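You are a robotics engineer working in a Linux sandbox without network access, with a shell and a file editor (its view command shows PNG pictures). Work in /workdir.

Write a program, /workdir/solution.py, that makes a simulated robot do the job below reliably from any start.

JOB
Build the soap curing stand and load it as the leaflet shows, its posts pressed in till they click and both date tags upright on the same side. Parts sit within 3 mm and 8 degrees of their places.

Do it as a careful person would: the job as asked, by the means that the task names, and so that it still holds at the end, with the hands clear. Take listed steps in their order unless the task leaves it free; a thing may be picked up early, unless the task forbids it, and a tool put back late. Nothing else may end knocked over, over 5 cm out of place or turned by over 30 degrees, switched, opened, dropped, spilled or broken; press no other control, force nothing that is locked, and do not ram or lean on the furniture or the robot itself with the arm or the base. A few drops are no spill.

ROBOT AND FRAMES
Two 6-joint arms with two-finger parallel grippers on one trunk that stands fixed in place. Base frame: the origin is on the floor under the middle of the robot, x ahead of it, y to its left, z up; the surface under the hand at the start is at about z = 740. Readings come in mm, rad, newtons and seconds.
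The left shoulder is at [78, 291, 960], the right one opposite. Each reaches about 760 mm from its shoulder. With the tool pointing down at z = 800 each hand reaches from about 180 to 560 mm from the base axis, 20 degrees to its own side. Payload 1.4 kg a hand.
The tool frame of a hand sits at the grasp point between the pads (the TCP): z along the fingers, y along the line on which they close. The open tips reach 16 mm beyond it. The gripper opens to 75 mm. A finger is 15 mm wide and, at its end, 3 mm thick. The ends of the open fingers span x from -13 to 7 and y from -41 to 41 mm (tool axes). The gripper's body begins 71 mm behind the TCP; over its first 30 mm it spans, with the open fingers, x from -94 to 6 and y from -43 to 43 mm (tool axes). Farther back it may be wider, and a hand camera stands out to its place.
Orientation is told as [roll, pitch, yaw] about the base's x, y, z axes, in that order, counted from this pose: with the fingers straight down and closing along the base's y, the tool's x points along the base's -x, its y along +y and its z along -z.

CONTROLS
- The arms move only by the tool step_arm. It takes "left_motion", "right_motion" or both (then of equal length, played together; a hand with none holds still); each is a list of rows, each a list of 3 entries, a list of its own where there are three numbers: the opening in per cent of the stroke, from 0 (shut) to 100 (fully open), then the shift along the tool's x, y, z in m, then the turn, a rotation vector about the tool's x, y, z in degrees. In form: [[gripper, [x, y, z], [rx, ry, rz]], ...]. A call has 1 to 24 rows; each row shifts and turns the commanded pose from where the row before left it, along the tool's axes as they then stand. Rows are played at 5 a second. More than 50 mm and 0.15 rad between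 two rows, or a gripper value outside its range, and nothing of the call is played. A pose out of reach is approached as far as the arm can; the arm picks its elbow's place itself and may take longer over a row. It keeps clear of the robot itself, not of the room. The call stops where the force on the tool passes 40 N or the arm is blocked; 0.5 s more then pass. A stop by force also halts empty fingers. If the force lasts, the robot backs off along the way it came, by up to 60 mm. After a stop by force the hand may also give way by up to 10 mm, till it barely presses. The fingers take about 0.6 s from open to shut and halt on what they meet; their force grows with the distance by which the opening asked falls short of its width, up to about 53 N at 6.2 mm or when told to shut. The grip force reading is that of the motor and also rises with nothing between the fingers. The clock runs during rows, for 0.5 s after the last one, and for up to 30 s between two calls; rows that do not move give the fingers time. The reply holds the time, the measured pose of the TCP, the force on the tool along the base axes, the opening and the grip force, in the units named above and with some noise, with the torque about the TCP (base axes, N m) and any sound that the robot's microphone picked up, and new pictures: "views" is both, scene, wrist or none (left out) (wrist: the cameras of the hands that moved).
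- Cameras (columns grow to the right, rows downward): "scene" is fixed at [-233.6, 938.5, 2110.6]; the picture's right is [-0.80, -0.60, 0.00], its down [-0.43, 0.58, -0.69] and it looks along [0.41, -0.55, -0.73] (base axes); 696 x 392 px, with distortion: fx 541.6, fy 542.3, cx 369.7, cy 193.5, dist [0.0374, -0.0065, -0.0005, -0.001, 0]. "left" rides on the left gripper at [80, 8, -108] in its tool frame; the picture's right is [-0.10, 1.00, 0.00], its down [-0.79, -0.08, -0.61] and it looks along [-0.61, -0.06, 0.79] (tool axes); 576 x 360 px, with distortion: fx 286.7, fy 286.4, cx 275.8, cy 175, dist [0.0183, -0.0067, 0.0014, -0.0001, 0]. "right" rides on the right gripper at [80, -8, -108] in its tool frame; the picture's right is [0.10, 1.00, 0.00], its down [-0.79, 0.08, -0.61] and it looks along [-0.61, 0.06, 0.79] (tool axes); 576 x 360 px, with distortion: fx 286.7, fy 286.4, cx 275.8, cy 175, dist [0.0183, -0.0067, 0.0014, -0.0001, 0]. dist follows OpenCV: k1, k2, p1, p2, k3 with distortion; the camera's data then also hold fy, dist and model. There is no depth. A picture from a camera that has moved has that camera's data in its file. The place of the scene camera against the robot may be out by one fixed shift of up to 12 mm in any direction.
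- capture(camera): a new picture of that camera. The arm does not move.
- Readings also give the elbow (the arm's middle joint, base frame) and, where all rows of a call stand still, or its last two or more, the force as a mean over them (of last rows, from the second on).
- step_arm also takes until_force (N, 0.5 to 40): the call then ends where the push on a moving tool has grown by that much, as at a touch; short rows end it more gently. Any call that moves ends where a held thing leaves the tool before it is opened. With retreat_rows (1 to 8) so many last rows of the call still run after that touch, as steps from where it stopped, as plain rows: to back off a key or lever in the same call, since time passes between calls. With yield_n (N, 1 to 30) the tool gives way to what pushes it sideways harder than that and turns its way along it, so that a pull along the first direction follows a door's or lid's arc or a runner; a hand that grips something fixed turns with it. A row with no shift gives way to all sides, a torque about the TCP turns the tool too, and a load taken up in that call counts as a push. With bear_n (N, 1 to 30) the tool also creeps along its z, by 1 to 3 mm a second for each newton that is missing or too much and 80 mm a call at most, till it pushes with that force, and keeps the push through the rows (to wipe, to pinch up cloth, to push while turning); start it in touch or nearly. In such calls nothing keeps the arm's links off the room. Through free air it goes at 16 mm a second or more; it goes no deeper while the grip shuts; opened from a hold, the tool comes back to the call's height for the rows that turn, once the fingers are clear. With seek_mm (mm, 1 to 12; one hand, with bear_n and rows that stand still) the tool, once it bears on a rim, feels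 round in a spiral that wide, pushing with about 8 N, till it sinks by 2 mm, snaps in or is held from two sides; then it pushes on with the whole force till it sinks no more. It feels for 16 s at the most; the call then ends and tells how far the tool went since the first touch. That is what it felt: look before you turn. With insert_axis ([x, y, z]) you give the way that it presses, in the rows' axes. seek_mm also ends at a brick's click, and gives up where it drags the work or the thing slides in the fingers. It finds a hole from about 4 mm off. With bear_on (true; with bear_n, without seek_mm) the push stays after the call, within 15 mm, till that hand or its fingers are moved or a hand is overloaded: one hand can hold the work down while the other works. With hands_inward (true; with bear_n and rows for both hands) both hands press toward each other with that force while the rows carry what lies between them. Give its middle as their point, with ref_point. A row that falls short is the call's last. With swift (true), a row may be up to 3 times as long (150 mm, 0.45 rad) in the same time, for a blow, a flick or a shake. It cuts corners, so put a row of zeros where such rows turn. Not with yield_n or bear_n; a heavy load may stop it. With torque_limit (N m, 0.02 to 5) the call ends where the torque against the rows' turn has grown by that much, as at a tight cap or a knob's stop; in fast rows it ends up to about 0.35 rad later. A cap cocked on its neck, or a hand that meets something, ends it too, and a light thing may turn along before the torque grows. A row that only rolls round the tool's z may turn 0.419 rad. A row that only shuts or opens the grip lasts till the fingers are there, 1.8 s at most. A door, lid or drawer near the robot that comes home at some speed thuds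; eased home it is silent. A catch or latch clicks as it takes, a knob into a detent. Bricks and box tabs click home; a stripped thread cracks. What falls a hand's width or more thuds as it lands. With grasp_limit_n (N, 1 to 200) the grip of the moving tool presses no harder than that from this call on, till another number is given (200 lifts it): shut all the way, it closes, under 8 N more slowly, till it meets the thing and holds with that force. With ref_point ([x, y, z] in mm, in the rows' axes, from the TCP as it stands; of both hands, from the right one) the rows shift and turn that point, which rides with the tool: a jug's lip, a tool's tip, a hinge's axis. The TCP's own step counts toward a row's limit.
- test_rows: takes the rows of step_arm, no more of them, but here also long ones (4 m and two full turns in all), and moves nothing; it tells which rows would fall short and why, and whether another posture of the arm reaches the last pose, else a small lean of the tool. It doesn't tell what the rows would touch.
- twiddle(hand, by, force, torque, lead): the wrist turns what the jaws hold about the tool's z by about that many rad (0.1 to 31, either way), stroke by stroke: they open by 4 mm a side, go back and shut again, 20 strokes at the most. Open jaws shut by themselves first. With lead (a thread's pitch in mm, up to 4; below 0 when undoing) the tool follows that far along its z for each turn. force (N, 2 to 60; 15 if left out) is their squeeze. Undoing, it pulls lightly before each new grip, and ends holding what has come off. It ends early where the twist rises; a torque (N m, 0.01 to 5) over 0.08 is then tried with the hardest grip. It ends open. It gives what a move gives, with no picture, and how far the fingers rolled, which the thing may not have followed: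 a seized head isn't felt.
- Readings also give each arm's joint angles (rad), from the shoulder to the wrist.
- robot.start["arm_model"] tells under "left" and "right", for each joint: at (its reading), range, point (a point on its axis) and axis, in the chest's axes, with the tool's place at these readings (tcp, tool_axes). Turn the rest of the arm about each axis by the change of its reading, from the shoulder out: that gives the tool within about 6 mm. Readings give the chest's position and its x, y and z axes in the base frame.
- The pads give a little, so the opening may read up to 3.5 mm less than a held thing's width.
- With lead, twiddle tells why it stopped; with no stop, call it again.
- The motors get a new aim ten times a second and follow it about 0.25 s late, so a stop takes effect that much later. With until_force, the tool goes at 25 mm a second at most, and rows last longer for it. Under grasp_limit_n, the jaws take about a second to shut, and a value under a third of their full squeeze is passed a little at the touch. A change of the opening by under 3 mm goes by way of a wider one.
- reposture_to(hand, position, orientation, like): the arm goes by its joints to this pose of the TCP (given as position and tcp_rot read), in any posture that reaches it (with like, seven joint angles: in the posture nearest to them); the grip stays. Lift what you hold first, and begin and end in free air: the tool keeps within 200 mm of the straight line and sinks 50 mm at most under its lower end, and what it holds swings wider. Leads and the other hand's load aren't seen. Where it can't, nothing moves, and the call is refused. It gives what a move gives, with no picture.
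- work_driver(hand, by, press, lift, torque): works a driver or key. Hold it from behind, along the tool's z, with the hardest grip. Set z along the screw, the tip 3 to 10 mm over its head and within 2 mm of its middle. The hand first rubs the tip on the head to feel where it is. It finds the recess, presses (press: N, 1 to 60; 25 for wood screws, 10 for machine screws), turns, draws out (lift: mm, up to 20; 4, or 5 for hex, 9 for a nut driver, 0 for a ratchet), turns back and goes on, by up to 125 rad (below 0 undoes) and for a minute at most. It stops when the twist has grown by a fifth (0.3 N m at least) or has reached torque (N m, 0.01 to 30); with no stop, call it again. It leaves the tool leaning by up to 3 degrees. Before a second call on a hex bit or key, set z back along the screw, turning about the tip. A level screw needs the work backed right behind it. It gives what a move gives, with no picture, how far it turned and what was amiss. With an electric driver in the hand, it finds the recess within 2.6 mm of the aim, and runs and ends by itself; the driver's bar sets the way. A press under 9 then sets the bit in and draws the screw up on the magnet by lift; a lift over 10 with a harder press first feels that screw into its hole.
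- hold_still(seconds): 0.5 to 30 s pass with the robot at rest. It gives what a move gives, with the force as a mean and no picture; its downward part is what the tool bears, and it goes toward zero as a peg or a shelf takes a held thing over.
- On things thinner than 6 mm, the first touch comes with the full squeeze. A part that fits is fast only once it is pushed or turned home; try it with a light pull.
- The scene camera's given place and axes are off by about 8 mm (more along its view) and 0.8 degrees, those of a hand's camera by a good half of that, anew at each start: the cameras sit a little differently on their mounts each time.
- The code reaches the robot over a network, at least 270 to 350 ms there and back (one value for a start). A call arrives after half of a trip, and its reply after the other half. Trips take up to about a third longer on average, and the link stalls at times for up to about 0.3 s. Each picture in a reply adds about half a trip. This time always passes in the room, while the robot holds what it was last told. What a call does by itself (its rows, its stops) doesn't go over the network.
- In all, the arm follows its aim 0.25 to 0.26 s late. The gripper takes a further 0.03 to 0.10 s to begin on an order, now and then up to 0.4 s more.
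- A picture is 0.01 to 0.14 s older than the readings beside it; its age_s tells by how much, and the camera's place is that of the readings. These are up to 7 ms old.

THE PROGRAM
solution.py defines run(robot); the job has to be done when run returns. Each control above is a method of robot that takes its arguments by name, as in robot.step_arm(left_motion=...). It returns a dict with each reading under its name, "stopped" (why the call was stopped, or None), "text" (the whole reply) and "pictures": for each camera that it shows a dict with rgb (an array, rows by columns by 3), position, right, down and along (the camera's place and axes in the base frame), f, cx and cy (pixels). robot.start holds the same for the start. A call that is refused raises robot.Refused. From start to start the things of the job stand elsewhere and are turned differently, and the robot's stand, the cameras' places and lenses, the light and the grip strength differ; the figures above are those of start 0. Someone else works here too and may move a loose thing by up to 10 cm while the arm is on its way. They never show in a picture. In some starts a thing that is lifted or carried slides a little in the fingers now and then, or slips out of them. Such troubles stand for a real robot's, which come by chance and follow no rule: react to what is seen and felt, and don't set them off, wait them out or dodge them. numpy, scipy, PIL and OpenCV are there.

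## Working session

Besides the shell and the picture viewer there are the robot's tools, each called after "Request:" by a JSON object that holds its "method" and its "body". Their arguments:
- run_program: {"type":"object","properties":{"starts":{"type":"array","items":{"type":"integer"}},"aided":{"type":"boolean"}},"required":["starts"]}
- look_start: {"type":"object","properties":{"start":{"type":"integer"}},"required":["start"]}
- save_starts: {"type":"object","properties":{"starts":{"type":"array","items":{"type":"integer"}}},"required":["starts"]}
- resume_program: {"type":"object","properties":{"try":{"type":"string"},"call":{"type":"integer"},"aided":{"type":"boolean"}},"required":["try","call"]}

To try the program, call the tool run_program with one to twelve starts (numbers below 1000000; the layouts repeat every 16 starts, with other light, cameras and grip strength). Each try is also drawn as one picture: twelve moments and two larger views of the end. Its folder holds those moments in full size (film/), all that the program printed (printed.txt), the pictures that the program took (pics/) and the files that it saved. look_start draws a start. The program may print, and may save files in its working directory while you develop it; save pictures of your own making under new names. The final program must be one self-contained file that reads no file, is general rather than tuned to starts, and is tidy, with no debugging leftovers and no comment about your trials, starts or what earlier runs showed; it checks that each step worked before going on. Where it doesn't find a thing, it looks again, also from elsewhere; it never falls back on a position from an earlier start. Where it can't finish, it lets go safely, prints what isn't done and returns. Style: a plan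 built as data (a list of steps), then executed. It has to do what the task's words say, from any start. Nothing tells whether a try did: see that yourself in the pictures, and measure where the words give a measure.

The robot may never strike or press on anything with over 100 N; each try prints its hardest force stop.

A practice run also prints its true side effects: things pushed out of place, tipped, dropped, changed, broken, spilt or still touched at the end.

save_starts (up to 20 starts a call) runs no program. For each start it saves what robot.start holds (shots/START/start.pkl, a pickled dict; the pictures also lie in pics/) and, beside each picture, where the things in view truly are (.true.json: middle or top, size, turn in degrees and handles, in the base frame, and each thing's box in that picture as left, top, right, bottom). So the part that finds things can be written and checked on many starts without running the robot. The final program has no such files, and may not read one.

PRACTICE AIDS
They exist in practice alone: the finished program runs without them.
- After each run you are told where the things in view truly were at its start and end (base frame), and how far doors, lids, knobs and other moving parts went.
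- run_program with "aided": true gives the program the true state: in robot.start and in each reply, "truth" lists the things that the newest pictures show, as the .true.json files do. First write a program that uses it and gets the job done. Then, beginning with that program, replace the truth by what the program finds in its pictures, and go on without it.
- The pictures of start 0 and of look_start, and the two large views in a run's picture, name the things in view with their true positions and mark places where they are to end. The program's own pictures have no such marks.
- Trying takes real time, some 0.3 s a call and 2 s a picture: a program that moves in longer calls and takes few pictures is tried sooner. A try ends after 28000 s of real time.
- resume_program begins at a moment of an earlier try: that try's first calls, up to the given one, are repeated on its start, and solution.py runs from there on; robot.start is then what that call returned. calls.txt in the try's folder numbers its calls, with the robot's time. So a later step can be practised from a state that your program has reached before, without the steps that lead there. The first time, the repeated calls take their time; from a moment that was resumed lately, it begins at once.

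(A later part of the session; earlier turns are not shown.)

```bash
cd /workdir; grep -n -B9 "MISLAY base\|MOVED" runs/014_start5/log.txt | grep -E "picture|tray|MISLAY base|load" | cut -c1-170 | head -50; echo; grep -c MOVED runs/014*/log.txt; grep -n -A14 "HOME post -0.3 snap" runs/014_start9/log.txt | cut -c1-170 | head -20;  grep -n -B32 "HOME post -0.3 snap" runs/014_start9/log.txt | cut -c1-170 
```

```text
368-   #252 picture right
369-  load [ 0.4  2.8 -0.3  2.  -0.  -0. ] share 0.70 n78 rel [ 1.5  2.4 28.5  1.9 -0.3  0.2]
370:  MISLAY base [ 535.4 -122.5  746. ]
402-   #272 picture right
403-  load [-0.2 -0.2 -0.8 -0.1 -0.   0.2] share 0.71 n59 rel [-0.8  3.1 -0.1  0.5  0.3  0.2]
404-  tray [ 4.7  1.4 -0.4  0.   0.  -0.2] 
409-   #276 picture right
410:  tray [ 6.4 -1.1  1.5 -0.2  0.1 -0.2] MOVED
445-   #301 picture right
446-  load [-0.  -0.   0.2  0.2 -0.1 -0. ] share 0.77 n57 rel [ 0.5  0.4 -1.7  0.6 -0.2 -0.2]
447-  tray [ 4.2 -1.5 -0.5  0.1  0.1  0.1] 
452-   #305 picture right
453:  tray [11.  -3.6  1.   0.1  0.1 -0.2] MOVED
504-   #333 picture right
505-  load [ 8.  -0.1 -4.4 -0.1 -2.2  0.5] share 0.49 n78 rel [ 9.5  0.4 11.4 -0.8  6.6  1. ]
506-  tray [-13.7   5.    1.3   0.5   0.4  -0.7] 
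510-   #336 picture right
511-  load [-0.1  0.1 -0.3  0.  -0.4 -0. ] share 0.52 n78 rel [-1.2  0.1 22.9  0.3  0.4 -0.1]
512:  MISLAY base [ 552.7 -126.2  746. ]
527-   #344 picture right
528-  load [-4.4 -0.  -1.2 -0.   7.3 -0.2] share 0.53 n78 rel [ 9.2  5.1 45.8  1.2  3.2 -0.1]
529:  MISLAY base [ 537.  -121.7  746. ]
579-   #377 picture right
580-  load [-0.2  0.2  1.  -0.4 -0.3  0.2] share 0.31 n78 rel [ 1.9  2.7 44.7  0.8 -1.7  0.3]
581-  tray [-0.4 -1.7 -2.4  0.   0.4 -0.4] 
585-   #380 picture right
586-  load [  9.5  -0.    7.7  -0.3 -13.1  -0. ] share 0.25 n78 rel [18.6  4.4 21.4  0.6 -4.1 -0.2]
587:  MISLAY base [ 536.1 -121.   746. ]

runs/014_start1/log.txt:0
runs/014_start12/log.txt:0
runs/014_start15/log.txt:0
runs/014_start2/log.txt:1
runs/014_start5/log.txt:2
runs/014_start9/log.txt:0
719:  HOME post -0.3 snap
720-   #466 t909/1514/106 r n1 grasp=5 [ 553.3 -234.3  818.7] F [-1.4 -0.2  4.5] w 17.1 8.4  
721-   #467 t911/1518/106 r n1  [ 553.6 -234.4  819.6] F [-0.8 -1.  -0.1] w 26.1 0.0  
722-   #468 t913/1520/106 r n5 grasp=50 [ 546.4 -234.7  849.5] F [ 3.1 -0.1 -2.1] w 26.1 0.0  
723-   #469 picture right
724-  tray [ 0.9 -0.1  0.  -0.  -0.7  0.2] 
725-   #470 t916/1527/106 r n9  [ 520.9 -123.3  961.6] F [ 1.3 -0.1  0.1] w 16.6 50.9  pop
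726-   #471 picture right
727-   #472 t920/1533/106 r n11  [471.7 -28.  933.2] F [3.7 2.9 0.3] w 16.6 50.8  
728-   #473 picture right
729-  MISLAY post [ 549.8 -233.8  805. ]
730-  STOCK [('base', 0), ('deck', 2), ('post', 'S'), ('post', 'S'), ('post', 'S'), ('clay s', 'S'), ('clay s', 'S'), ('charco', 'S'), ('charco', 'S'), ('blue t', 'S'), (
731-   #474 t922/1540/106 r n7  [ 469.6 -201.3  941. ] F [3.7 1.6 1.3] w 16.6 51.0  
732-   #475 picture right
733-   #476 t927/1549/106 r n15  [ 518.9 -316.   943.2] F [-5.2  0.5 -1.2] w 16.6 50.6  
687-  sunk to 16 [-0.8  0.8 15.1 -0.4  0.4  0.2]
688-   #448 t888/1474/105 r n1  [ 552.5 -238.1  836.1] F [4.3 0.4 0.2] w 16.7 50.8  
689-   #449 t889/1475/105 r n1  [ 553.5 -237.7  835.9] F [3.1 0.5 0.2] w 16.7 50.6  
690-   #450 t890/1476/105 r n1  [ 552.2 -237.5  834.1] F [2.3 0.9 0.5] w 16.7 51.4  
691-   #451 t891/1478/105 r n1  [ 552.5 -237.1  834.5] F [-0.7  0.6 -1.2] w 16.7 51.4  
692-   #452 t893/1480/105 r n3  [ 553.3 -237.5  829.3] F [0.7 0.4 0.7] w 16.7 51.0  
693-  sunk to 7 [ 0.5 -0.6 10.4  0.2 -0.1 -0. ]
694-   #453 picture right
695-  load [-0.  -0.  -0.1 -0.  -0.1  0. ] share 0.60 n73 rel [ 0.8 -0.7 10.   0.2 -0.2 -0.1]
696-  tray [ 1.  -1.4 -0.5  0.2 -0.5 -0. ] 
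697-  PECK post 10.5 
698-   #454 t895/1485/106 r n3  [ 553.6 -236.9  833.7] F [ 1.7  0.8 -2. ] w 16.7 51.0  
699-  sunk to 16 [ 1.1 -0.6 14.9  0.1 -0.1  0.1]
700-   #455 t896/1487/106 r n1  [ 553.3 -235.9  834. ] F [ 0.8 -0.3 -1.4] w 16.7 50.3  
701-   #456 t897/1490/106 r n3  [ 553.  -235.7  830.2] F [ 0.7 -0.3  1.2] w 16.7 51.3  
702-  sunk to 7 [ 0.5  0.6 11.4  0.  -0.2  0.2]
703-   #457 picture right
704-  load [ 0.  -0.  -0.  -0.1 -0.  -0. ] share 0.60 n73 rel [ 0.4  0.2 10.6  0.  -0.2  0.2]
705-  tray [ 0.5 -0.  -0.6  0.1 -0.6  0.1] 
706-  PECK post 11.1 
707-   #458 t900/1495/106 r n3  [ 552.5 -235.8  834.5] F [ 0.5  0.6 -1.3] w 16.7 51.3  
708-  sunk to 16 [ 0.2 -0.9 15.4  0.1 -0.   0.1]
709-   #459 t901/1497/106 r n1  [ 552.2 -234.8  835.6] F [2.4 0.4 0.4] w 16.7 51.2  
710-   #460 t902/1499/106 r n1  [ 550.5 -235.2  835.4] F [-2.7 -0.7 -1.3] w 16.7 51.3  
711-   #461 t903/1500/106 r n1  [ 550.6 -234.   835.3] F [ 0.9  0.5 -0.4] w 16.7 51.1  
712-   #462 t904/1502/106 r n1  [ 551.7 -234.4  835.5] F [-0.3  0.   0.7] w 16.7 50.7  
713-   #463 t905/1504/106 r n3  [ 552.1 -234.6  827.8] F [-0.1 -0.3  1.2] w 16.7 50.6  
714-  sunk to 7 [-0.1  0.3  8.8  0.  -0.1 -0.1]
715-   #464 t906/1507/106 r n2  [ 551.7 -235.1  822.7] F [-0.9 -0.5  1.1] w 16.7 50.4  
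716-  sunk to 2 [-0.5 -0.2  3.7 -0.1 -0.1 -0.1]
717-   #465 t908/1511/106 r n2  [ 551.8 -235.2  818.7] F [2.3 1.  7.6] w 16.7 51.2  snap
718-  sunk to -3 [-0.3 -0.3 -0.3 -0.1 -0.1 -0.1]
719:  HOME post -0.3 snap
```

```bash
cd /workdir; for s in 2 15; do echo == $s; grep -vE "^   #|sunk|  load" runs/014_start$s/log.txt | grep -vE "tray \[.*\] $" | cut -c1-180 | tail -n +3 | head -110; done
```

```text
== 2
MOVE clay soap [319.  -74.2 773. ] right w22 lean 15>15 askew 0 cost 0.6 SEAT [ 534.9 -344.1  789. ]
  confirm clay soap [ 0.2  4.   0.6  0.2  0.2 -0. ] share 0.61 n78
  HOME clay soap 0.0 
MOVE charcoal soap [ 479.9 -525.   771.2] right w22 lean 15>15 askew 0 cost 0.2 SEAT [ 535.4 -187.   789. ]
  confirm charcoal soap [-0.6 -2.9  1.1 -0.1  0.5 -0.3] share 0.92 n78
  HOME charcoal soap -0.4 
MOVE charcoal soap [497.6 140.8 770.3] left w22 lean 44>45 askew 0 cost 1.6 SEAT [ 535.6 -101.9  789. ]
  confirm charcoal soap [-1.6 -1.4 -1.  -0.2 -0.2 -0.1] share 0.88 n78
  HOME charcoal soap 1.6 
MOVE charcoal soap [ 685.1 -516.7  761.5] right w70 lean 45>45 askew 0 cost 3.5 SEAT [ 535.  -301.6  789. ]
  confirm charcoal soap [-1.1  3.2  2.6 -0.1 -0.1  0.4] share 0.49 n78
  confirm charcoal soap [-0.6  0.1  0.5 -0.2  0.1 -0.4] share 0.62 n78
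  tray None 
  HOME charcoal soap -0.2 
MOVE clay soap [ 626.3 -641.3  750.9] right w70 lean 43>-45 askew 0 cost 6.4 STAGE [ 505.2 -538.   771. ]
  confirm clay soap [-0.1  3.   1.  -0.4 -0.5  0.1] share 0.83 n78
  confirm clay soap [ 0.7 -0.5  0.  -0.1 -0.1 -0.1] share 0.81 n78
!! Trying again: the clay soap slipped out of the fingers
  MISLAY clay soap [ 615.3 -628.1  854. ]
  STOCK [('honey ', 3), ('clay s', 'L')]
  FOUND [('clay soap', [602.0, -603.0, 758.0], [0.1, 0.99, 0.12], False)] lost []
MOVE clay soap [ 601.9 -603.1  758.4] right w70 lean 45>-37 askew 0 cost 3.8 SEAT [ 535.1 -259.1  789. ]
  confirm clay soap [ 2.   0.4 -1.4 -0.1  0.1  0.3] share 0.71 n78
  confirm clay soap [-1.2 -1.9  0.3 -0.5 -0.8 -0.1] share 0.78 n78
  PECK clay soap 9.7 
  tray [ 5.1  3.2  2.4 -0.   0.2 -0.4] MOVED
  PECK clay soap 13.5 
  HOME clay soap 0.5 
!! Trying again: a place is out of reach
MOVE clay soap [639.9  49.3 751. ] left w70 lean 44>-45 askew 0 cost 7.1 STAGE [520.2  17.  771. ]
  confirm clay soap [-4.1  2.6 -3.2 -0.   0.3 -0.3] share 0.72 n78
  confirm clay soap [ 2.5  1.4 -0.9  0.2 -0.4  1.1] share 0.78 n78
  confirm clay soap [1.9 1.8 1.2 0.4 0.5 0.5] share 0.74 n78
MOVE clay soap [523.3  19.1 773.5] right w22 lean 30>30 askew 0 cost 1.1 SEAT [ 541.2 -141.3  789. ]
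  confirm clay soap [ 0.2 -0.2  0.2  0.3  0.1 -0.2] share 0.66 n66
  HOME clay soap 0.0 
  STOCK [('base', 0), ('deck', 2), ('clay s', 'S'), ('clay s', 'S'), ('charco', 'S'), ('charco', 'S'), ('charco', 'S'), ('clay s', 'S')]
MOVE blue tag [ 345.5 -574.3  767.6] right w40 lean 18>18 askew 0 cost 2.0 SEAT [ 504.2 -219.5  784. ]
  confirm blue tag [ 2.  -0.5  1.1 -0.1  0.1  0.8] share 0.64 n62
  PECK blue tag 10.0 
  HOME blue tag 0.1 
  MISLAY charcoal soap [ 540.7 -183.8  789. ]
  STOCK [('base', 0), ('deck', 2), ('rose s', 2), ('clay s', 'S'), ('clay s', 'S'), ('charco', 'L'), ('charco', 'S'), ('blue t', 'S'), ('clay s', 'S')]
  STOCK [('base', 0), ('deck', 1), ('rose s', 2), ('clay s', 'S'), ('clay s', 'S'), ('charco', 'S'), ('charco', 'S'), ('blue t', 'S'), ('clay s', 'S'), ('charco', 'L')]
  FOUND [('charcoal soap', [541.0, -176.0, 789.0], [0.02, 0.74, 0.67], False)] lost []
MOVE charcoal soap [ 540.7 -175.8  789.5] right w70 lean 10>-37 askew 0 cost 6.1 STAGE [ 460.2 -568.   771. ]
  confirm charcoal soap [ 2.2 -0.1 -0.3 -0.3 -0.3 -0.3] share 0.81 n52
  confirm charcoal soap [ 0.7 -0.6 -0.2 -0.5 -0.1 -0.5] share 0.70 n51
  confirm charcoal soap [-0.9 -1.7 -0.8 -0.1 -0.2 -0.2] share 0.97 n78
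MOVE charcoal soap [ 461.8 -569.1  774. ] right w22 lean 15>15 askew 0 cost 0.2 SEAT [ 540.7 -183.8  789. ]
  confirm charcoal soap [ 0.2  3.9 -1.   0.1 -0.   0.1] share 0.95 n78
  PECK charcoal soap 10.0 
  HOME charcoal soap -0.4 
  STOCK [('base', 0), ('deck', 2), ('rose s', 1), ('clay s', 'S'), ('charco', 'S'), ('blue t', 'S'), ('clay s', 'S'), ('charco', 'S')]
MOVE post [347.5   6.9 803.1] right w18 lean 15>14 askew 0 cost 0.1 SEAT [ 572.6 -382.3  805. ]
  confirm post [-4.6  4.5 -0.   0.2 -0.5 -0.2] share 0.48 n73
  HOME post 0.7 snap
MOVE post [347.6 163.9 802.5] right w18 lean 22>22 askew 0 cost 0.3 SEAT [576.1 -58.1 805. ]
  confirm post [ 1.7  4.7  2.3 -0.2  0.8  0.1] share 0.55 n76
  HOME post -0.3 snap
  tray None 
MOVE post [347.4  59.1 802.5] right w18 lean 15>14 askew 0 cost 0.1 SEAT [508.1 -57.4 805. ]
  confirm post [-0.8  2.1  0.5  0.3 -0.3 -0.1] share 0.44 n71
  HOME post 1.3 snap
MOVE post [347.7 112.1 802.2] right w18 lean 15>14 askew 0 cost 0.1 SEAT [ 504.6 -381.6  805. ]
  confirm post [-4.7  4.8  2.  -0.5 -0.7  0. ] share 0.48 n75
  HOME post 0.8 snap
  MISLAY post [ 504.6 -381.6  805. ]
  STOCK [('deck', 1), ('post', 'S'), ('post', 'S'), ('post', 'L'), ('post', 'S'), ('clay s', 'S'), ('charco', 'S'), ('charco', 'S'), ('blue t', 'S'), ('clay s', 'S'), ('charco', 'S
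  MISLAY clay soap [ 539. -341.  789.]
  STOCK [('deck', 2), ('post', 'S'), ('honey ', 1), ('clay s', 'S'), ('clay s', 'L'), ('charco', 'S'), ('blue t', 'S'), ('orange', 2), ('clay s', 'S'), ('charco', 'S'), ('post', 'L
  FOUND [('post', [624.0, -379.0, 811.0], [-0.38, -0.03, -0.92], False), ('clay soap', [593.0, -251.0, 775.0], [-0.44, 0.0, 0.9], False)] lost []
MOVE clay soap [ 592.9 -250.9  775.5] right w22 lean 11>37 askew 0 cost 1.7 SEAT [ 539. -341.  789.]
  MISLAY clay soap [ 592.9 -250.9  775.5]
!! Trying again: the clay soap is not where it was
  MISLAY post [ 624.  -379.3  810.6]
  STOCK [('base', 0), ('deck', 1), ('post', 'S'), ('post', 'S'), ('post', 'S'), ('clay s', 'S'), ('charco', 'S'), ('charco', 'S'), ('blue t', 'S'), ('clay s', 'S'), ('charco', 'S')
  FOUND [('clay soap', [552.0, -142.0, 781.0], [-1.0, -0.01, 0.02], False), ('post', [418.0, -92.0, 782.0], [-0.83, 0.07, 0.56], False)] lost []
MOVE clay soap [ 552.3 -141.8  780.8] right w22 lean 36>-52 askew 0 cost 6.6 STAGE [ 505.2 -538.   771. ]
  confirm clay soap [ 0.4 -1.4 -0.4 -0.6  0.   0.2] share 0.76 n45
  confirm clay soap [-1.2 -2.2 -0.7  0.4  0.  -0.4] share 0.57 n78
MOVE clay soap [ 506.9 -538.3  766.3] right w22 lean 30>30 askew 0 cost 0.7 SEAT [ 539. -341.  789.]
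  confirm clay soap [ 3.5  8.6  0.  -0.3 -0.2 -0.9] share 0.41 n78
MOVE clay soap [ 510.3 -529.8  766.3] right w22 lean 30>30 askew 0 cost 0.7 SEAT [ 539. -341.  789.]
  MISLAY clay soap [ 510.3 -529.8  766.3]
!! Trying again: the clay soap is not where it was
  STOCK [('post', 'S'), ('honey ', 1), ('honey ', 1), ('orange', 1), ('clay s', 'L')]
  FOUND [('clay soap', [465.0, -510.0, 759.0], [0.01, 1.0, -0.02], False)] lost []
MOVE clay soap [ 464.9 -510.2  759.2] right w70 lean 43>-45 askew 0 cost 6.6 STAGE [ 505.2 -538.   771. ]
  confirm clay soap [ 1.3 -0.   1.1  0.  -0.2  0.6] share 0.77 n78
  confirm clay soap [ 0.3  0.1 -0.3 -0.1 -0.2 -0.3] share 0.82 n78
  confirm clay soap [-0.9 -1.9 -0.7 -1.1  1.7 -1.8] share 0.54 n78
MOVE clay soap [ 508.  -536.9  775.7] right w22 lean 29>30 askew 0 cost 0.7 SEAT [ 539. -341.  789.]
  confirm clay soap [-2.6  5.5 -1.5 -0.1  0.7  1.9] share 0.59 n62
  MISLAY base [ 540.3 -219.9  746. ]
!! Trying again: the base is not where it was
  STOCK [('deck', 1), ('honey ', 2), ('post', 2), ('base', 'L')]
  FOUND [('base', [542.0, -223.0, 746.0], [0.0, 0.0, 1.0], False)] lost []
MOVE clay soap [ 491.  -110.9  892.4] right w21 lean 34>31 askew 0 cost 0.9 SEAT [ 540.8 -344.2  789. ]
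  tray None 
  PECK clay soap 16.9 
  tray None 
  MISLAY base [ 541.9 -223.1  746. ]
!! Trying again: the base is not where it was
  STOCK [('deck', 2), ('post', 2)]
  FOUND [] lost ['base']
  STOCK [('deck', 2)]
  FOUND [] lost ['base']
  MISLAY post [417.2 -89.9 780.7]
  STOCK [('deck', 2), ('rose s', 1), ('post', 'L')]
== 15
MOVE clay soap [424.9  61.  769.4] right w22 lean 15>15 askew 0 cost 0.6 SEAT [ 534.9 -259.4  789. ]
  confirm clay soap [ 2.1  1.2  0.3 -0.  -0.1 -0.1] share 0.77 n57
  HOME clay soap -0.3 
MOVE charcoal soap [ 436.4 -509.   771.9] right w22 lean 15>15 askew 0 cost 0.2 SEAT [ 535.1 -187.3  789. ]
  confirm charcoal soap [ 0.2  0.2  0.1 -0.  -0.   0.3] share 0.93 n78
  HOME charcoal soap 0.3 
MOVE clay soap [ 334.4 -673.7  765.8] right w22 lean 7>7 askew 0 cost 0.5 SEAT [ 534.7 -344.4  789. ]
!! Trying again: the arm was stopped on its way
MOVE clay soap [ 334.4 -673.7  765.8] right w22 lean 7>7 askew 0 cost 0.5 SEAT [ 534.7 -344.4  789. ]
  confirm clay soap [-0.5  0.4  1.6 -0.1 -0.1  0.3] share 0.87 n78
!! Trying again: the clay soap slipped out of the fingers
  MISLAY clay soap [ 305.8 -609.8  942.4]
  STOCK [('honey ', 1), ('honey ', 1), ('honey ', 1), ('blue t', 2), ('orange', 1), ('clay s', 'L')]
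  FOUND [('clay soap', [312.0, -702.0, 754.0], [0.02, 1.0, 0.0], False)] lost []
MOVE charcoal soap [558.9  40.  769.9] right w22 lean 45>45 askew 0 cost 1.5 SEAT [ 535.3 -102.2  789. ]
  confirm charcoal soap [ 1.   5.3  1.2  0.2 -0.3 -0.1] share 0.88 n78
  HOME charcoal soap 0.2 
MOVE clay soap [592.7 204.8 769.3] left w22 lean 52>52 askew 10 cost 4.2 SEAT [ 535.2 -144.7  789. ]
  confirm clay soap [-2.6  3.4 -3.1 -0.2 -0.5 -0.5] share 0.80 n66
  PECK clay soap 5.5 
!! Trying again: the clay soap has moved too far in the fingers
MOVE clay soap [ 534.5 -140.8  795.4] left w21 lean 50>43 askew 0 cost 0.7 STAGE [548.   16.7 771. ]
  confirm clay soap [ 1.3 -0.8  0.8 -0.1  0.9  0.7] share 0.82 n78
MOVE clay soap [550.2  13.  767.7] right w22 lean 36>37 askew 0 cost 1.5 SEAT [ 535.2 -144.7  789. ]
  confirm clay soap [-2.8  1.8  2.9  1.1 -0.1 -1. ] share 0.76 n76
  HOME clay soap 0.2 
MOVE clay soap [ 311.8 -702.3  754.2] right w50 lean 38>37 askew 0 cost 8.9 STAGE [ 428.  -493.3  757. ]
  confirm clay soap [ 2.  -0.1  0.   0.4  1.  -0.7] share 0.84 n78
  confirm clay soap [-1.4 -0.1  1.   0.2  0.2 -1.3] share 0.71 n49
MOVE clay soap [ 428.  -494.7  759.3] right w70 lean 52>-37 askew 0 cost 4.5 SEAT [ 534.7 -344.4  789. ]
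  confirm clay soap [ 2.  -1.5 -1.  -0.4 -0.1  1.5] share 0.88 n62
  confirm clay soap [ 0.8 -0.8  0.3 -0.1  0.  -0.7] share 0.91 n48
!! Trying again: the clay soap slipped out of the fingers
  MISLAY clay soap [ 436.4 -500.   850.1]
  STOCK [('base', 0), ('deck', 1), ('honey ', 0), ('honey ', 1), ('honey ', 2), ('blue t', 1), ('orange', 0), ('clay s', 'L')]
  FOUND [('clay soap', [432.0, -496.0, 757.0], [-0.0, 1.0, -0.0], False)] lost []
MOVE clay soap [ 432.1 -496.   757.4] right w70 lean 52>-37 askew 0 cost 6.7 STAGE [ 428.  -493.3  771. ]
  confirm clay soap [ 2.4 -1.7  1.1 -0.6 -0.3 -0.1] share 0.83 n64
  confirm clay soap [ 1.2  0.5  0.3 -0.1 -0.  -0.2] share 0.84 n51
  confirm clay soap [ 1.5  6.8  0.4 -0.   0.1  0.4] share 0.84 n78
MOVE clay soap [ 429.7 -490.9  774.6] right w22 lean 14>15 askew 0 cost 0.2 SEAT [ 534.7 -344.4  789. ]
  confirm clay soap [-1.9 -1.2 -2.5  0.7  0.1 -0.8] share 0.72 n78
  HOME clay soap 0.3 
MOVE charcoal soap [ 701.8 -621.6  764.5] right w0 lean 60>60 askew 0 cost -18.1 STAGE [ 675.7 -598.4  764.5]
  MISLAY charcoal soap [ 701.8 -621.6  764.5]
!! Trying again: the charcoal soap is not where it was
  STOCK [('charco', 2)]
  FOUND [] lost []
MOVE charcoal soap [ 701.7 -620.3  765.3] right w0 lean 60>60 askew 0 cost -18.8 STAGE [ 675.5 -597.1  765.3]
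  MISLAY charcoal soap [ 701.7 -620.3  765.3]
!! Trying again: the charcoal soap is not where it was
  STOCK [('charco', 1)]
  FOUND [] lost []
MOVE charcoal soap [ 701.9 -619.7  765.5] right w0 lean 60>60 askew 0 cost -18.9 STAGE [ 675.6 -596.5  765.5]
  MISLAY charcoal soap [ 701.9 -619.7  765.5]
!! Trying again: the charcoal soap is not where it was
  STOCK [('charco', 1)]
  FOUND [] lost []
MOVE charcoal soap [ 701.9 -620.3  765.7] right w0 lean 60>60 askew 0 cost -18.6 STAGE [ 675.7 -597.1  765.7]
  MISLAY charcoal soap [ 701.9 -620.3  765.7]
!! Trying again: the charcoal soap is not where it was
  STOCK [('charco', 0)]
  FOUND [] lost []
MOVE charcoal soap [ 701.9 -620.2  765.9] right w0 lean 60>60 askew 0 cost -18.6 STAGE [ 675.7 -597.   765.9]
  MISLAY charcoal soap [ 701.9 -620.2  765.9]
!! Trying again: the charcoal soap is not where it was
  STOCK [('charco', 1)]
  FOUND [] lost []
MOVE charcoal soap [ 701.2 -621.   765.4] right w0 lean 60>60 askew 0 cost -18.9 STAGE [ 675.  -597.7  765.4]
  MISLAY charcoal soap [ 701.2 -621.   765.4]
!! Trying again: the charcoal soap is not where it was
  STOCK [('charco', 0)]
  FOUND [] lost []
MOVE charcoal soap [ 701.3 -620.7  765.7] right w0 lean 60>60 askew 0 cost -18.9 STAGE [ 675.2 -597.5  765.7]
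  MISLAY charcoal soap [ 701.3 -620.7  765.7]
!! Trying again: the charcoal soap is not where it was
  STOCK [('charco', 1)]
  FOUND [] lost []
MOVE charcoal soap [ 701.6 -620.1  765.4] right w0 lean 60>60 askew 0 cost -18.9 STAGE [ 675.4 -596.9  765.4]
  MISLAY charcoal soap [ 701.6 -620.1  765.4]
!! Trying again: the charcoal soap is not where it was
  STOCK [('charco', 1)]
  FOUND [] lost []
MOVE charcoal soap [ 701.6 -620.2  766. ] right w0 lean 60>60 askew 0 cost -18.8 STAGE [ 675.4 -597.   766. ]
  MISLAY charcoal soap [ 701.6 -620.2  766. ]
!! Trying again: the charcoal soap is not where it was
  STOCK [('charco', 0)]
  FOUND [] lost []
MOVE charcoal soap [ 701.6 -620.2  765.6] right w0 lean 60>60 askew 0 cost -18.9 STAGE [ 675.4 -597.   765.6]
  MISLAY charcoal soap [ 701.6 -620.2  765.6]
!! Trying again: the charcoal soap is not where it was
  STOCK [('charco', 1)]
  FOUND [] lost []
MOVE charcoal soap [ 701.8 -619.8  765.5] right w0 lean 60>60 askew 0 cost -18.8 STAGE [ 675.6 -596.6  765.5]
  MISLAY charcoal soap [ 701.8 -619.8  765.5]
!! Trying again: the charcoal soap is not where it was
  STOCK [('charco', 0)]
  FOUND [] lost []
MOVE charcoal soap [ 701.8 -619.9  765.6] right w0 lean 60>60 askew 0 cost -18.8 STAGE [ 675.6 -596.7  765.6]
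  MISLAY charcoal soap [ 701.8 -619.9  765.6]
!! Trying again: the charcoal soap is not where it was
  STOCK [('charco', 0)]
  FOUND [] lost []
MOVE charcoal soap [ 701.6 -620.3  765.7] right w0 lean 60>60 askew 0 cost -18.8 STAGE [ 675.4 -597.1  765.7]
  MISLAY charcoal soap [ 701.6 -620.3  765.7]
!! Trying again: the charcoal soap is not where it was
  STOCK [('charco', 0)]
  FOUND [] lost []
MOVE charcoal soap [ 701.7 -619.8  765.5] right w0 lean 60>60 askew 0 cost -19.0 STAGE [ 675.5 -596.6  765.5]
  MISLAY charcoal soap [ 701.7 -619.8  765.5]
```

```bash
cd /workdir; wc -l src/*.py; cat mk.sh; ls; ls dev; cat src/10_geometry.py src/20_arm.py
```

```text
    93 src/10_geometry.py
   198 src/20_arm.py
   126 src/25_shapes.py
   220 src/30_picture.py
   167 src/40_trays.py
   181 src/45_search.py
   100 src/50_room.py
   295 src/60_planner.py
   273 src/70_scene.py
   364 src/80_job.py
    43 src/90_plan.py
  2060 total
cd /workdir; cat src/*.py dev/spy.py dev/trace.py > solution.py; python -m pyflakes solution.py 2>/dev/null | head; python -c "import solution"
dev
k0.py
mk.sh
pics
runs
shots
solution.py
src
start0
tr.py
v
a1.py
a2.py
a3.py
a4.py
a5.py
a6.py
a7.py
cam.py
e.py
e1.py
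e2.py
e3.py
e4.py
e5.py
ed.py
edge.py
g1.py
g2.py
head.py
kc.py
kin.py
l1.py
lib.py
m1.py
m2.py
m3.py
m4.py
m5.py
m6.py
m7.py
reg.py
reg2.py
restore.py
s1.py
sheet.py
show.py
spy.py
t1.py
t10.py
t11.py
t12.py
t13.py
t14.py
t15.py
t16.py
t17.py
t18.py
t19.py
t2.py
t20.py
t21.py
t22.py
t23.py
t24.py
t25.py
t26.py
t27.py
t28.py
t3.py
t4.py
t5.py
t6.py
t7.py
t8.py
t9.py
trace.py
x_grip.py
x_ring.py
zoom.py
"""Builds the soap curing stand and loads it as the leaflet shows.

Lengths are in mm and poses are 4 x 4 matrices in the robot's base frame. Everything is
found with the two hand cameras. The job itself is the list PLAN at the end of the file.
"""
import functools
import itertools
from collections import namedtuple

import cv2
import numpy as np


class Trouble(Exception):
    """Something did not work as it should."""


class Dropped(Trouble):
    """A held thing has left the fingers."""

    def __init__(self, thing):
        super().__init__(f"the {thing.name} slipped out of the fingers")
        self.thing = thing


# ------------------------------------------------------------------------------ geometry

X, Y, Z = np.eye(3)
inverse = np.linalg.inv


def norm(vectors):
    return np.linalg.norm(vectors, axis=-1)


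def unit(vectors):
    return vectors / (norm(vectors)[..., None] + 1e-12)


def shift(position):
    pose = np.eye(4)
    pose[:3, 3] = position
    return pose


def twist(step):
    """The pose of a step given as three shifts and a rotation vector in rad."""
    pose = shift(step[:3])
    pose[:3, :3] = cv2.Rodrigues(np.array(step[3:], float))[0]
    return pose


def turn(axis, degrees):
    return twist(np.r_[0, 0, 0, axis * np.radians(degrees)])


def difference(start, end):
    """The step that leads from one pose to another, in the axes of the first."""
    step = inverse(start) @ end
    return np.r_[step[:3, 3], cv2.Rodrigues(step[:3, :3].copy())[0].ravel()]


def apart(first, second):
    """Distance and angle in degrees between two poses."""
    step = difference(first, second)
    return norm(step[:3]), np.degrees(norm(step[3:]))


def carry(pose, points):
    """Points given in a frame, in the frame that its pose is given in."""
    return points @ pose[:3, :3].T + pose[:3, 3]


def heading(vector):
    return np.degrees(np.arctan2(vector[1], vector[0]))


def level(position, yaw):
    return shift(position) @ turn(Z, yaw)


def hand_pose(position, yaw=0, lean=0, roll=0):
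    """Fingers down, turned by yaw; a positive lean points them away from the camera."""
    return level(position, yaw) @ turn(X, roll) @ turn(Y, 180 - lean)


def straight(start, end, pace, least=0):
    """Poses on the straight way to end, at most pace mm apart."""
    step = difference(start, end)
    count = int(max(norm(step[:3]) / pace, norm(step[3:]) * 300 / pace, least)) + 1
    return [start @ twist(step * (k + 1) / count) for k in range(count)]


# ---------------------------------------------------------------------------------- arms

UPPER_ARM, FOREARM, FOREARM_BEND = 264.0, np.hypot(60, 245), np.arctan2(60, 245)
WRIST_LINK = 74.0
WRIST_TO_TCP = np.array([44.0, 0.0, 166.3])
JOINT_LOW = np.array([-2.58, -1.535, 0.035, -1.535, 0.035, -2.059])
JOINT_HIGH = np.array([3.01, 2.059, 3.05, 1.535, 3.106, 2.059])
STROKE = 75.0
# The joints give with the posture, but only slowly: by about so many rad in a row.
GIVE_PACE = 0.012


def spin(axis, angle):
    """Rotation matrices about a coordinate axis (0, 1, 2) for an array of angles."""
    matrix = np.zeros(np.shape(angle) + (3, 3))
    first, second = (axis + 1) % 3, (axis + 2) % 3
    matrix[..., axis, axis] = 1
    matrix[..., first, first] = matrix[..., second, second] = np.cos(angle)
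    matrix[..., second, first] = np.sin(angle)
    matrix[..., first, second] = -np.sin(angle)
    return matrix


class Chain:
    """The kinematics of one arm as drawn. All methods take arrays of joints or poses."""

    def __init__(self, side):
        self.side = side
        self.shoulder = np.array([60.0, 300.0 * side, 960.0])
        self.flange = np.array([[1, 0, 0], [0, 0, -side], [0, side, 0]], float)

    def links(self, joints):
        """Elbow, end of the forearm and wrist."""
        azimuth = -self.side * joints[..., :1]
        pitch = np.cumsum(joints[..., 1:4], axis=-1) - [0, FOREARM_BEND, 0]
        lengths = np.array([UPPER_ARM, FOREARM, WRIST_LINK])
        out = 20 + np.cumsum(lengths * np.sin(pitch), axis=-1)
        up = np.cumsum(lengths * np.cos(pitch), axis=-1)
        return self.shoulder + np.stack([out * np.cos(azimuth), out * np.sin(azimuth), up], -1)

    def forward(self, joints):
        rotation = (spin(2, -self.side * joints[..., 0]) @ spin(1, joints[..., 1:4].sum(-1))
                    @ spin(0, -self.side * joints[..., 4]) @ spin(1, joints[..., 5]) @ self.flange)
        pose = np.zeros(joints.shape[:-1] + (4, 4))
        pose[..., :3, :3] = rotation
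        pose[..., :3, 3] = self.links(joints)[..., 2, :] + rotation @ WRIST_TO_TCP
        pose[..., 3, 3] = 1
        return pose

    def solve(self, pose):
        """The joints for a pose, and by how many mm the arm could stretch farther."""
        rotation = pose[..., :3, :3]
        wrist = pose[..., :3, 3] - rotation @ WRIST_TO_TCP - self.shoulder
        azimuth = np.arctan2(wrist[..., 1], wrist[..., 0])
        local = spin(2, -azimuth) @ rotation
        pitch = np.arctan2(local[..., 0, 2], local[..., 2, 2]) % (2 * np.pi)
        out = norm(wrist[..., :2]) - 20 - WRIST_LINK * np.sin(pitch)
        up = wrist[..., 2] - WRIST_LINK * np.cos(pitch)
        span = np.hypot(out, up)
        bend = np.arccos(np.clip((span ** 2 - UPPER_ARM ** 2 - FOREARM ** 2)
                                 / (2 * UPPER_ARM * FOREARM), -1, 1))
        upper = np.arctan2(out, up) - np.arctan2(FOREARM * np.sin(bend),
                                                 UPPER_ARM + FOREARM * np.cos(bend))
        elbow = bend + FOREARM_BEND
        local = spin(1, -pitch) @ local
        swing = np.arctan2(local[..., 2, 2], -self.side * local[..., 1, 2])
        local = spin(0, self.side * swing) @ local @ self.flange.T
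        joints = np.stack([-self.side * azimuth, upper, elbow, pitch - upper - elbow, swing,
                           np.arctan2(local[..., 0, 2], local[..., 0, 0])], -1)
        return joints, UPPER_ARM + FOREARM - span


def sag(joints):
    """How far the arm's own weight bends its joints, against a middling posture."""
    pitch = np.cumsum(joints[..., 1:4], axis=-1) - [0, FOREARM_BEND, 0]
    lever = np.sin(pitch)
    hand = (1.0 + 0.8 * np.sin(joints[..., 4])) * lever[..., 2]
    bent = np.zeros_like(joints)
    bent[..., 1] = 0.03 * (8.7 * lever[..., 0] + 5.2 * lever[..., 1] + hand - 10)
    bent[..., 2] = 0.2 * (5.2 * lever[..., 1] + hand - 5.5)
    bent[..., 3] = 0.35 * (hand - 0.7)
    return np.radians(bent)


class Arm:
    """One arm. Poses are true ones: the errors of its readings are taken out here.

    error holds the offsets of the six joints, the shift of the shoulder and the step by
    which the camera sits off its mount.
    """

    def __init__(self, robot, name, side):
        self.robot, self.name, self.side = robot, name, side
        self.chain = Chain(side)
        self.error = np.zeros(15)
        self.note(robot.start)
        self.mount = inverse(self.read) @ camera_pose(robot.start["pictures"][name])
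        self.fingertip = None
        self.opening, self.aimed = self.width, self.joints
        self.load, self.hold, self.span = None, None, 0.0
        self.heard = ""

    def note(self, reply):
        roll, pitch, yaw = np.degrees(reply[self.name + "_tcp_rot"])
        self.read = (shift(reply[self.name + "_position"]) @ turn(Z, yaw) @ turn(Y, pitch)
                     @ turn(X, roll) @ turn(Y, 180))
        self.joints = self.chain.solve(self.read)[0]
        self.width = reply[self.name + "_gripper_width"]

    def true(self, joints, error=None):
        error = self.error if error is None else error
        return shift(error[6:9]) @ self.chain.forward(joints + error[:6] + sag(joints))

    def true_joints(self, joints):
        return self.chain.solve(self.true(joints))[0]

    @property
    def pose(self):
        return self.true(self.joints)

    @property
    def aim(self):
        """The pose that the last move was meant to reach."""
        return self.true(self.aimed)

    @property
    def eye(self):
        """The camera's pose in the tool frame."""
        return self.mount @ twist(self.error[9:])

    def solve(self, pose):
        """The joint readings for true poses, and the room left (below 0: out of reach)."""
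        joints, stretch = self.chain.solve(shift(-self.error[6:9]) @ pose)
        joints = joints - self.error[:6]
        joints = joints - sag(joints)
        limits = np.minimum(joints - JOINT_LOW, JOINT_HIGH - joints).min(-1)
        elbow = np.maximum(joints[..., 2] - FOREARM_BEND, 0)
        stretch = np.minimum(stretch, (UPPER_ARM + FOREARM) * (1 - np.cos(elbow / 2)))
        return joints, np.minimum(stretch - 4, 150 * (limits - 0.04))

    def send(self, steps, **options):
        """Plays steps of the tool. Returns whether the robot stopped them."""
        grip = float(np.clip(100 * self.opening / STROKE, 0, 100))
        rows = [[grip, (step[:3] / 1000).tolist(), np.degrees(step[3:]).tolist()] for step in steps]
        for first in range(0, len(rows), 24):
            reply = self.robot.step_arm(**{self.name + "_motion": rows[first:first + 24]}, **options)
            self.note(reply)
            self.heard += str(reply.get("heard") or "")
            if self.load and self.width < self.span / 2:
                thing, self.load, self.aimed = self.load, None, self.joints
                thing.pose = self.pose @ self.hold
                raise Dropped(thing)
            if reply["stopped"]:
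                self.aimed = self.joints
                return True
        return False

    def play(self, way, onward=False, **options):
        """Moves through a list of joint readings. Returns whether the move was stopped.

        A move starts where the arm has got to, which takes out its droop. An onward move
        starts from the last aim instead, so that pushes on something do not pile up.
        """
        poses = [self.chain.forward(self.aimed) if onward else self.read]
        corners = np.vstack([self.aimed if onward else self.joints, way])
        for joints, give in zip(way, np.diff(self.true_joints(corners) - corners, axis=0)):
            poses += straight(poses[-1], self.chain.forward(joints), 43, abs(give).max() / GIVE_PACE)
        self.aimed = way[-1]
        return self.send([difference(*pair) for pair in zip(poses, poses[1:])], **options)

    def slide(self, pose, pace=20, onward=False, **options):
        """Moves to a pose in a straight line, by pace mm a row."""
        joints, room = self.solve(np.array(straight(self.aim if onward else self.pose, pose, pace)))
        if room[-1] < -9:
            raise Trouble("a place is out of reach")
        return self.play(joints, onward, **options)

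    def settle(self, pose, point, tolerance):
        """Moves to a pose till a point of the tool frame is in its place, seen from above.

        Returns False if something keeps the tool from getting down there.
        """
        for _ in range(4):
            self.slide(pose, pace=5)
            astray = carry(self.pose, point) - carry(pose, point)
            if astray[2] > 4 or norm(astray[:2]) < tolerance:
                break
            pose = shift(max(astray[2] - 1, 0) * Z) @ pose
        return astray[2] <= 4

    def look(self):
        return Picture(self.robot.capture(camera=self.name)["pictures"][self.name], self)

    def grip(self, opening, squeeze=None):
        self.opening = opening
        self.send([np.zeros(6)], **({} if squeeze is None else {"grasp_limit_n": squeeze}))
```

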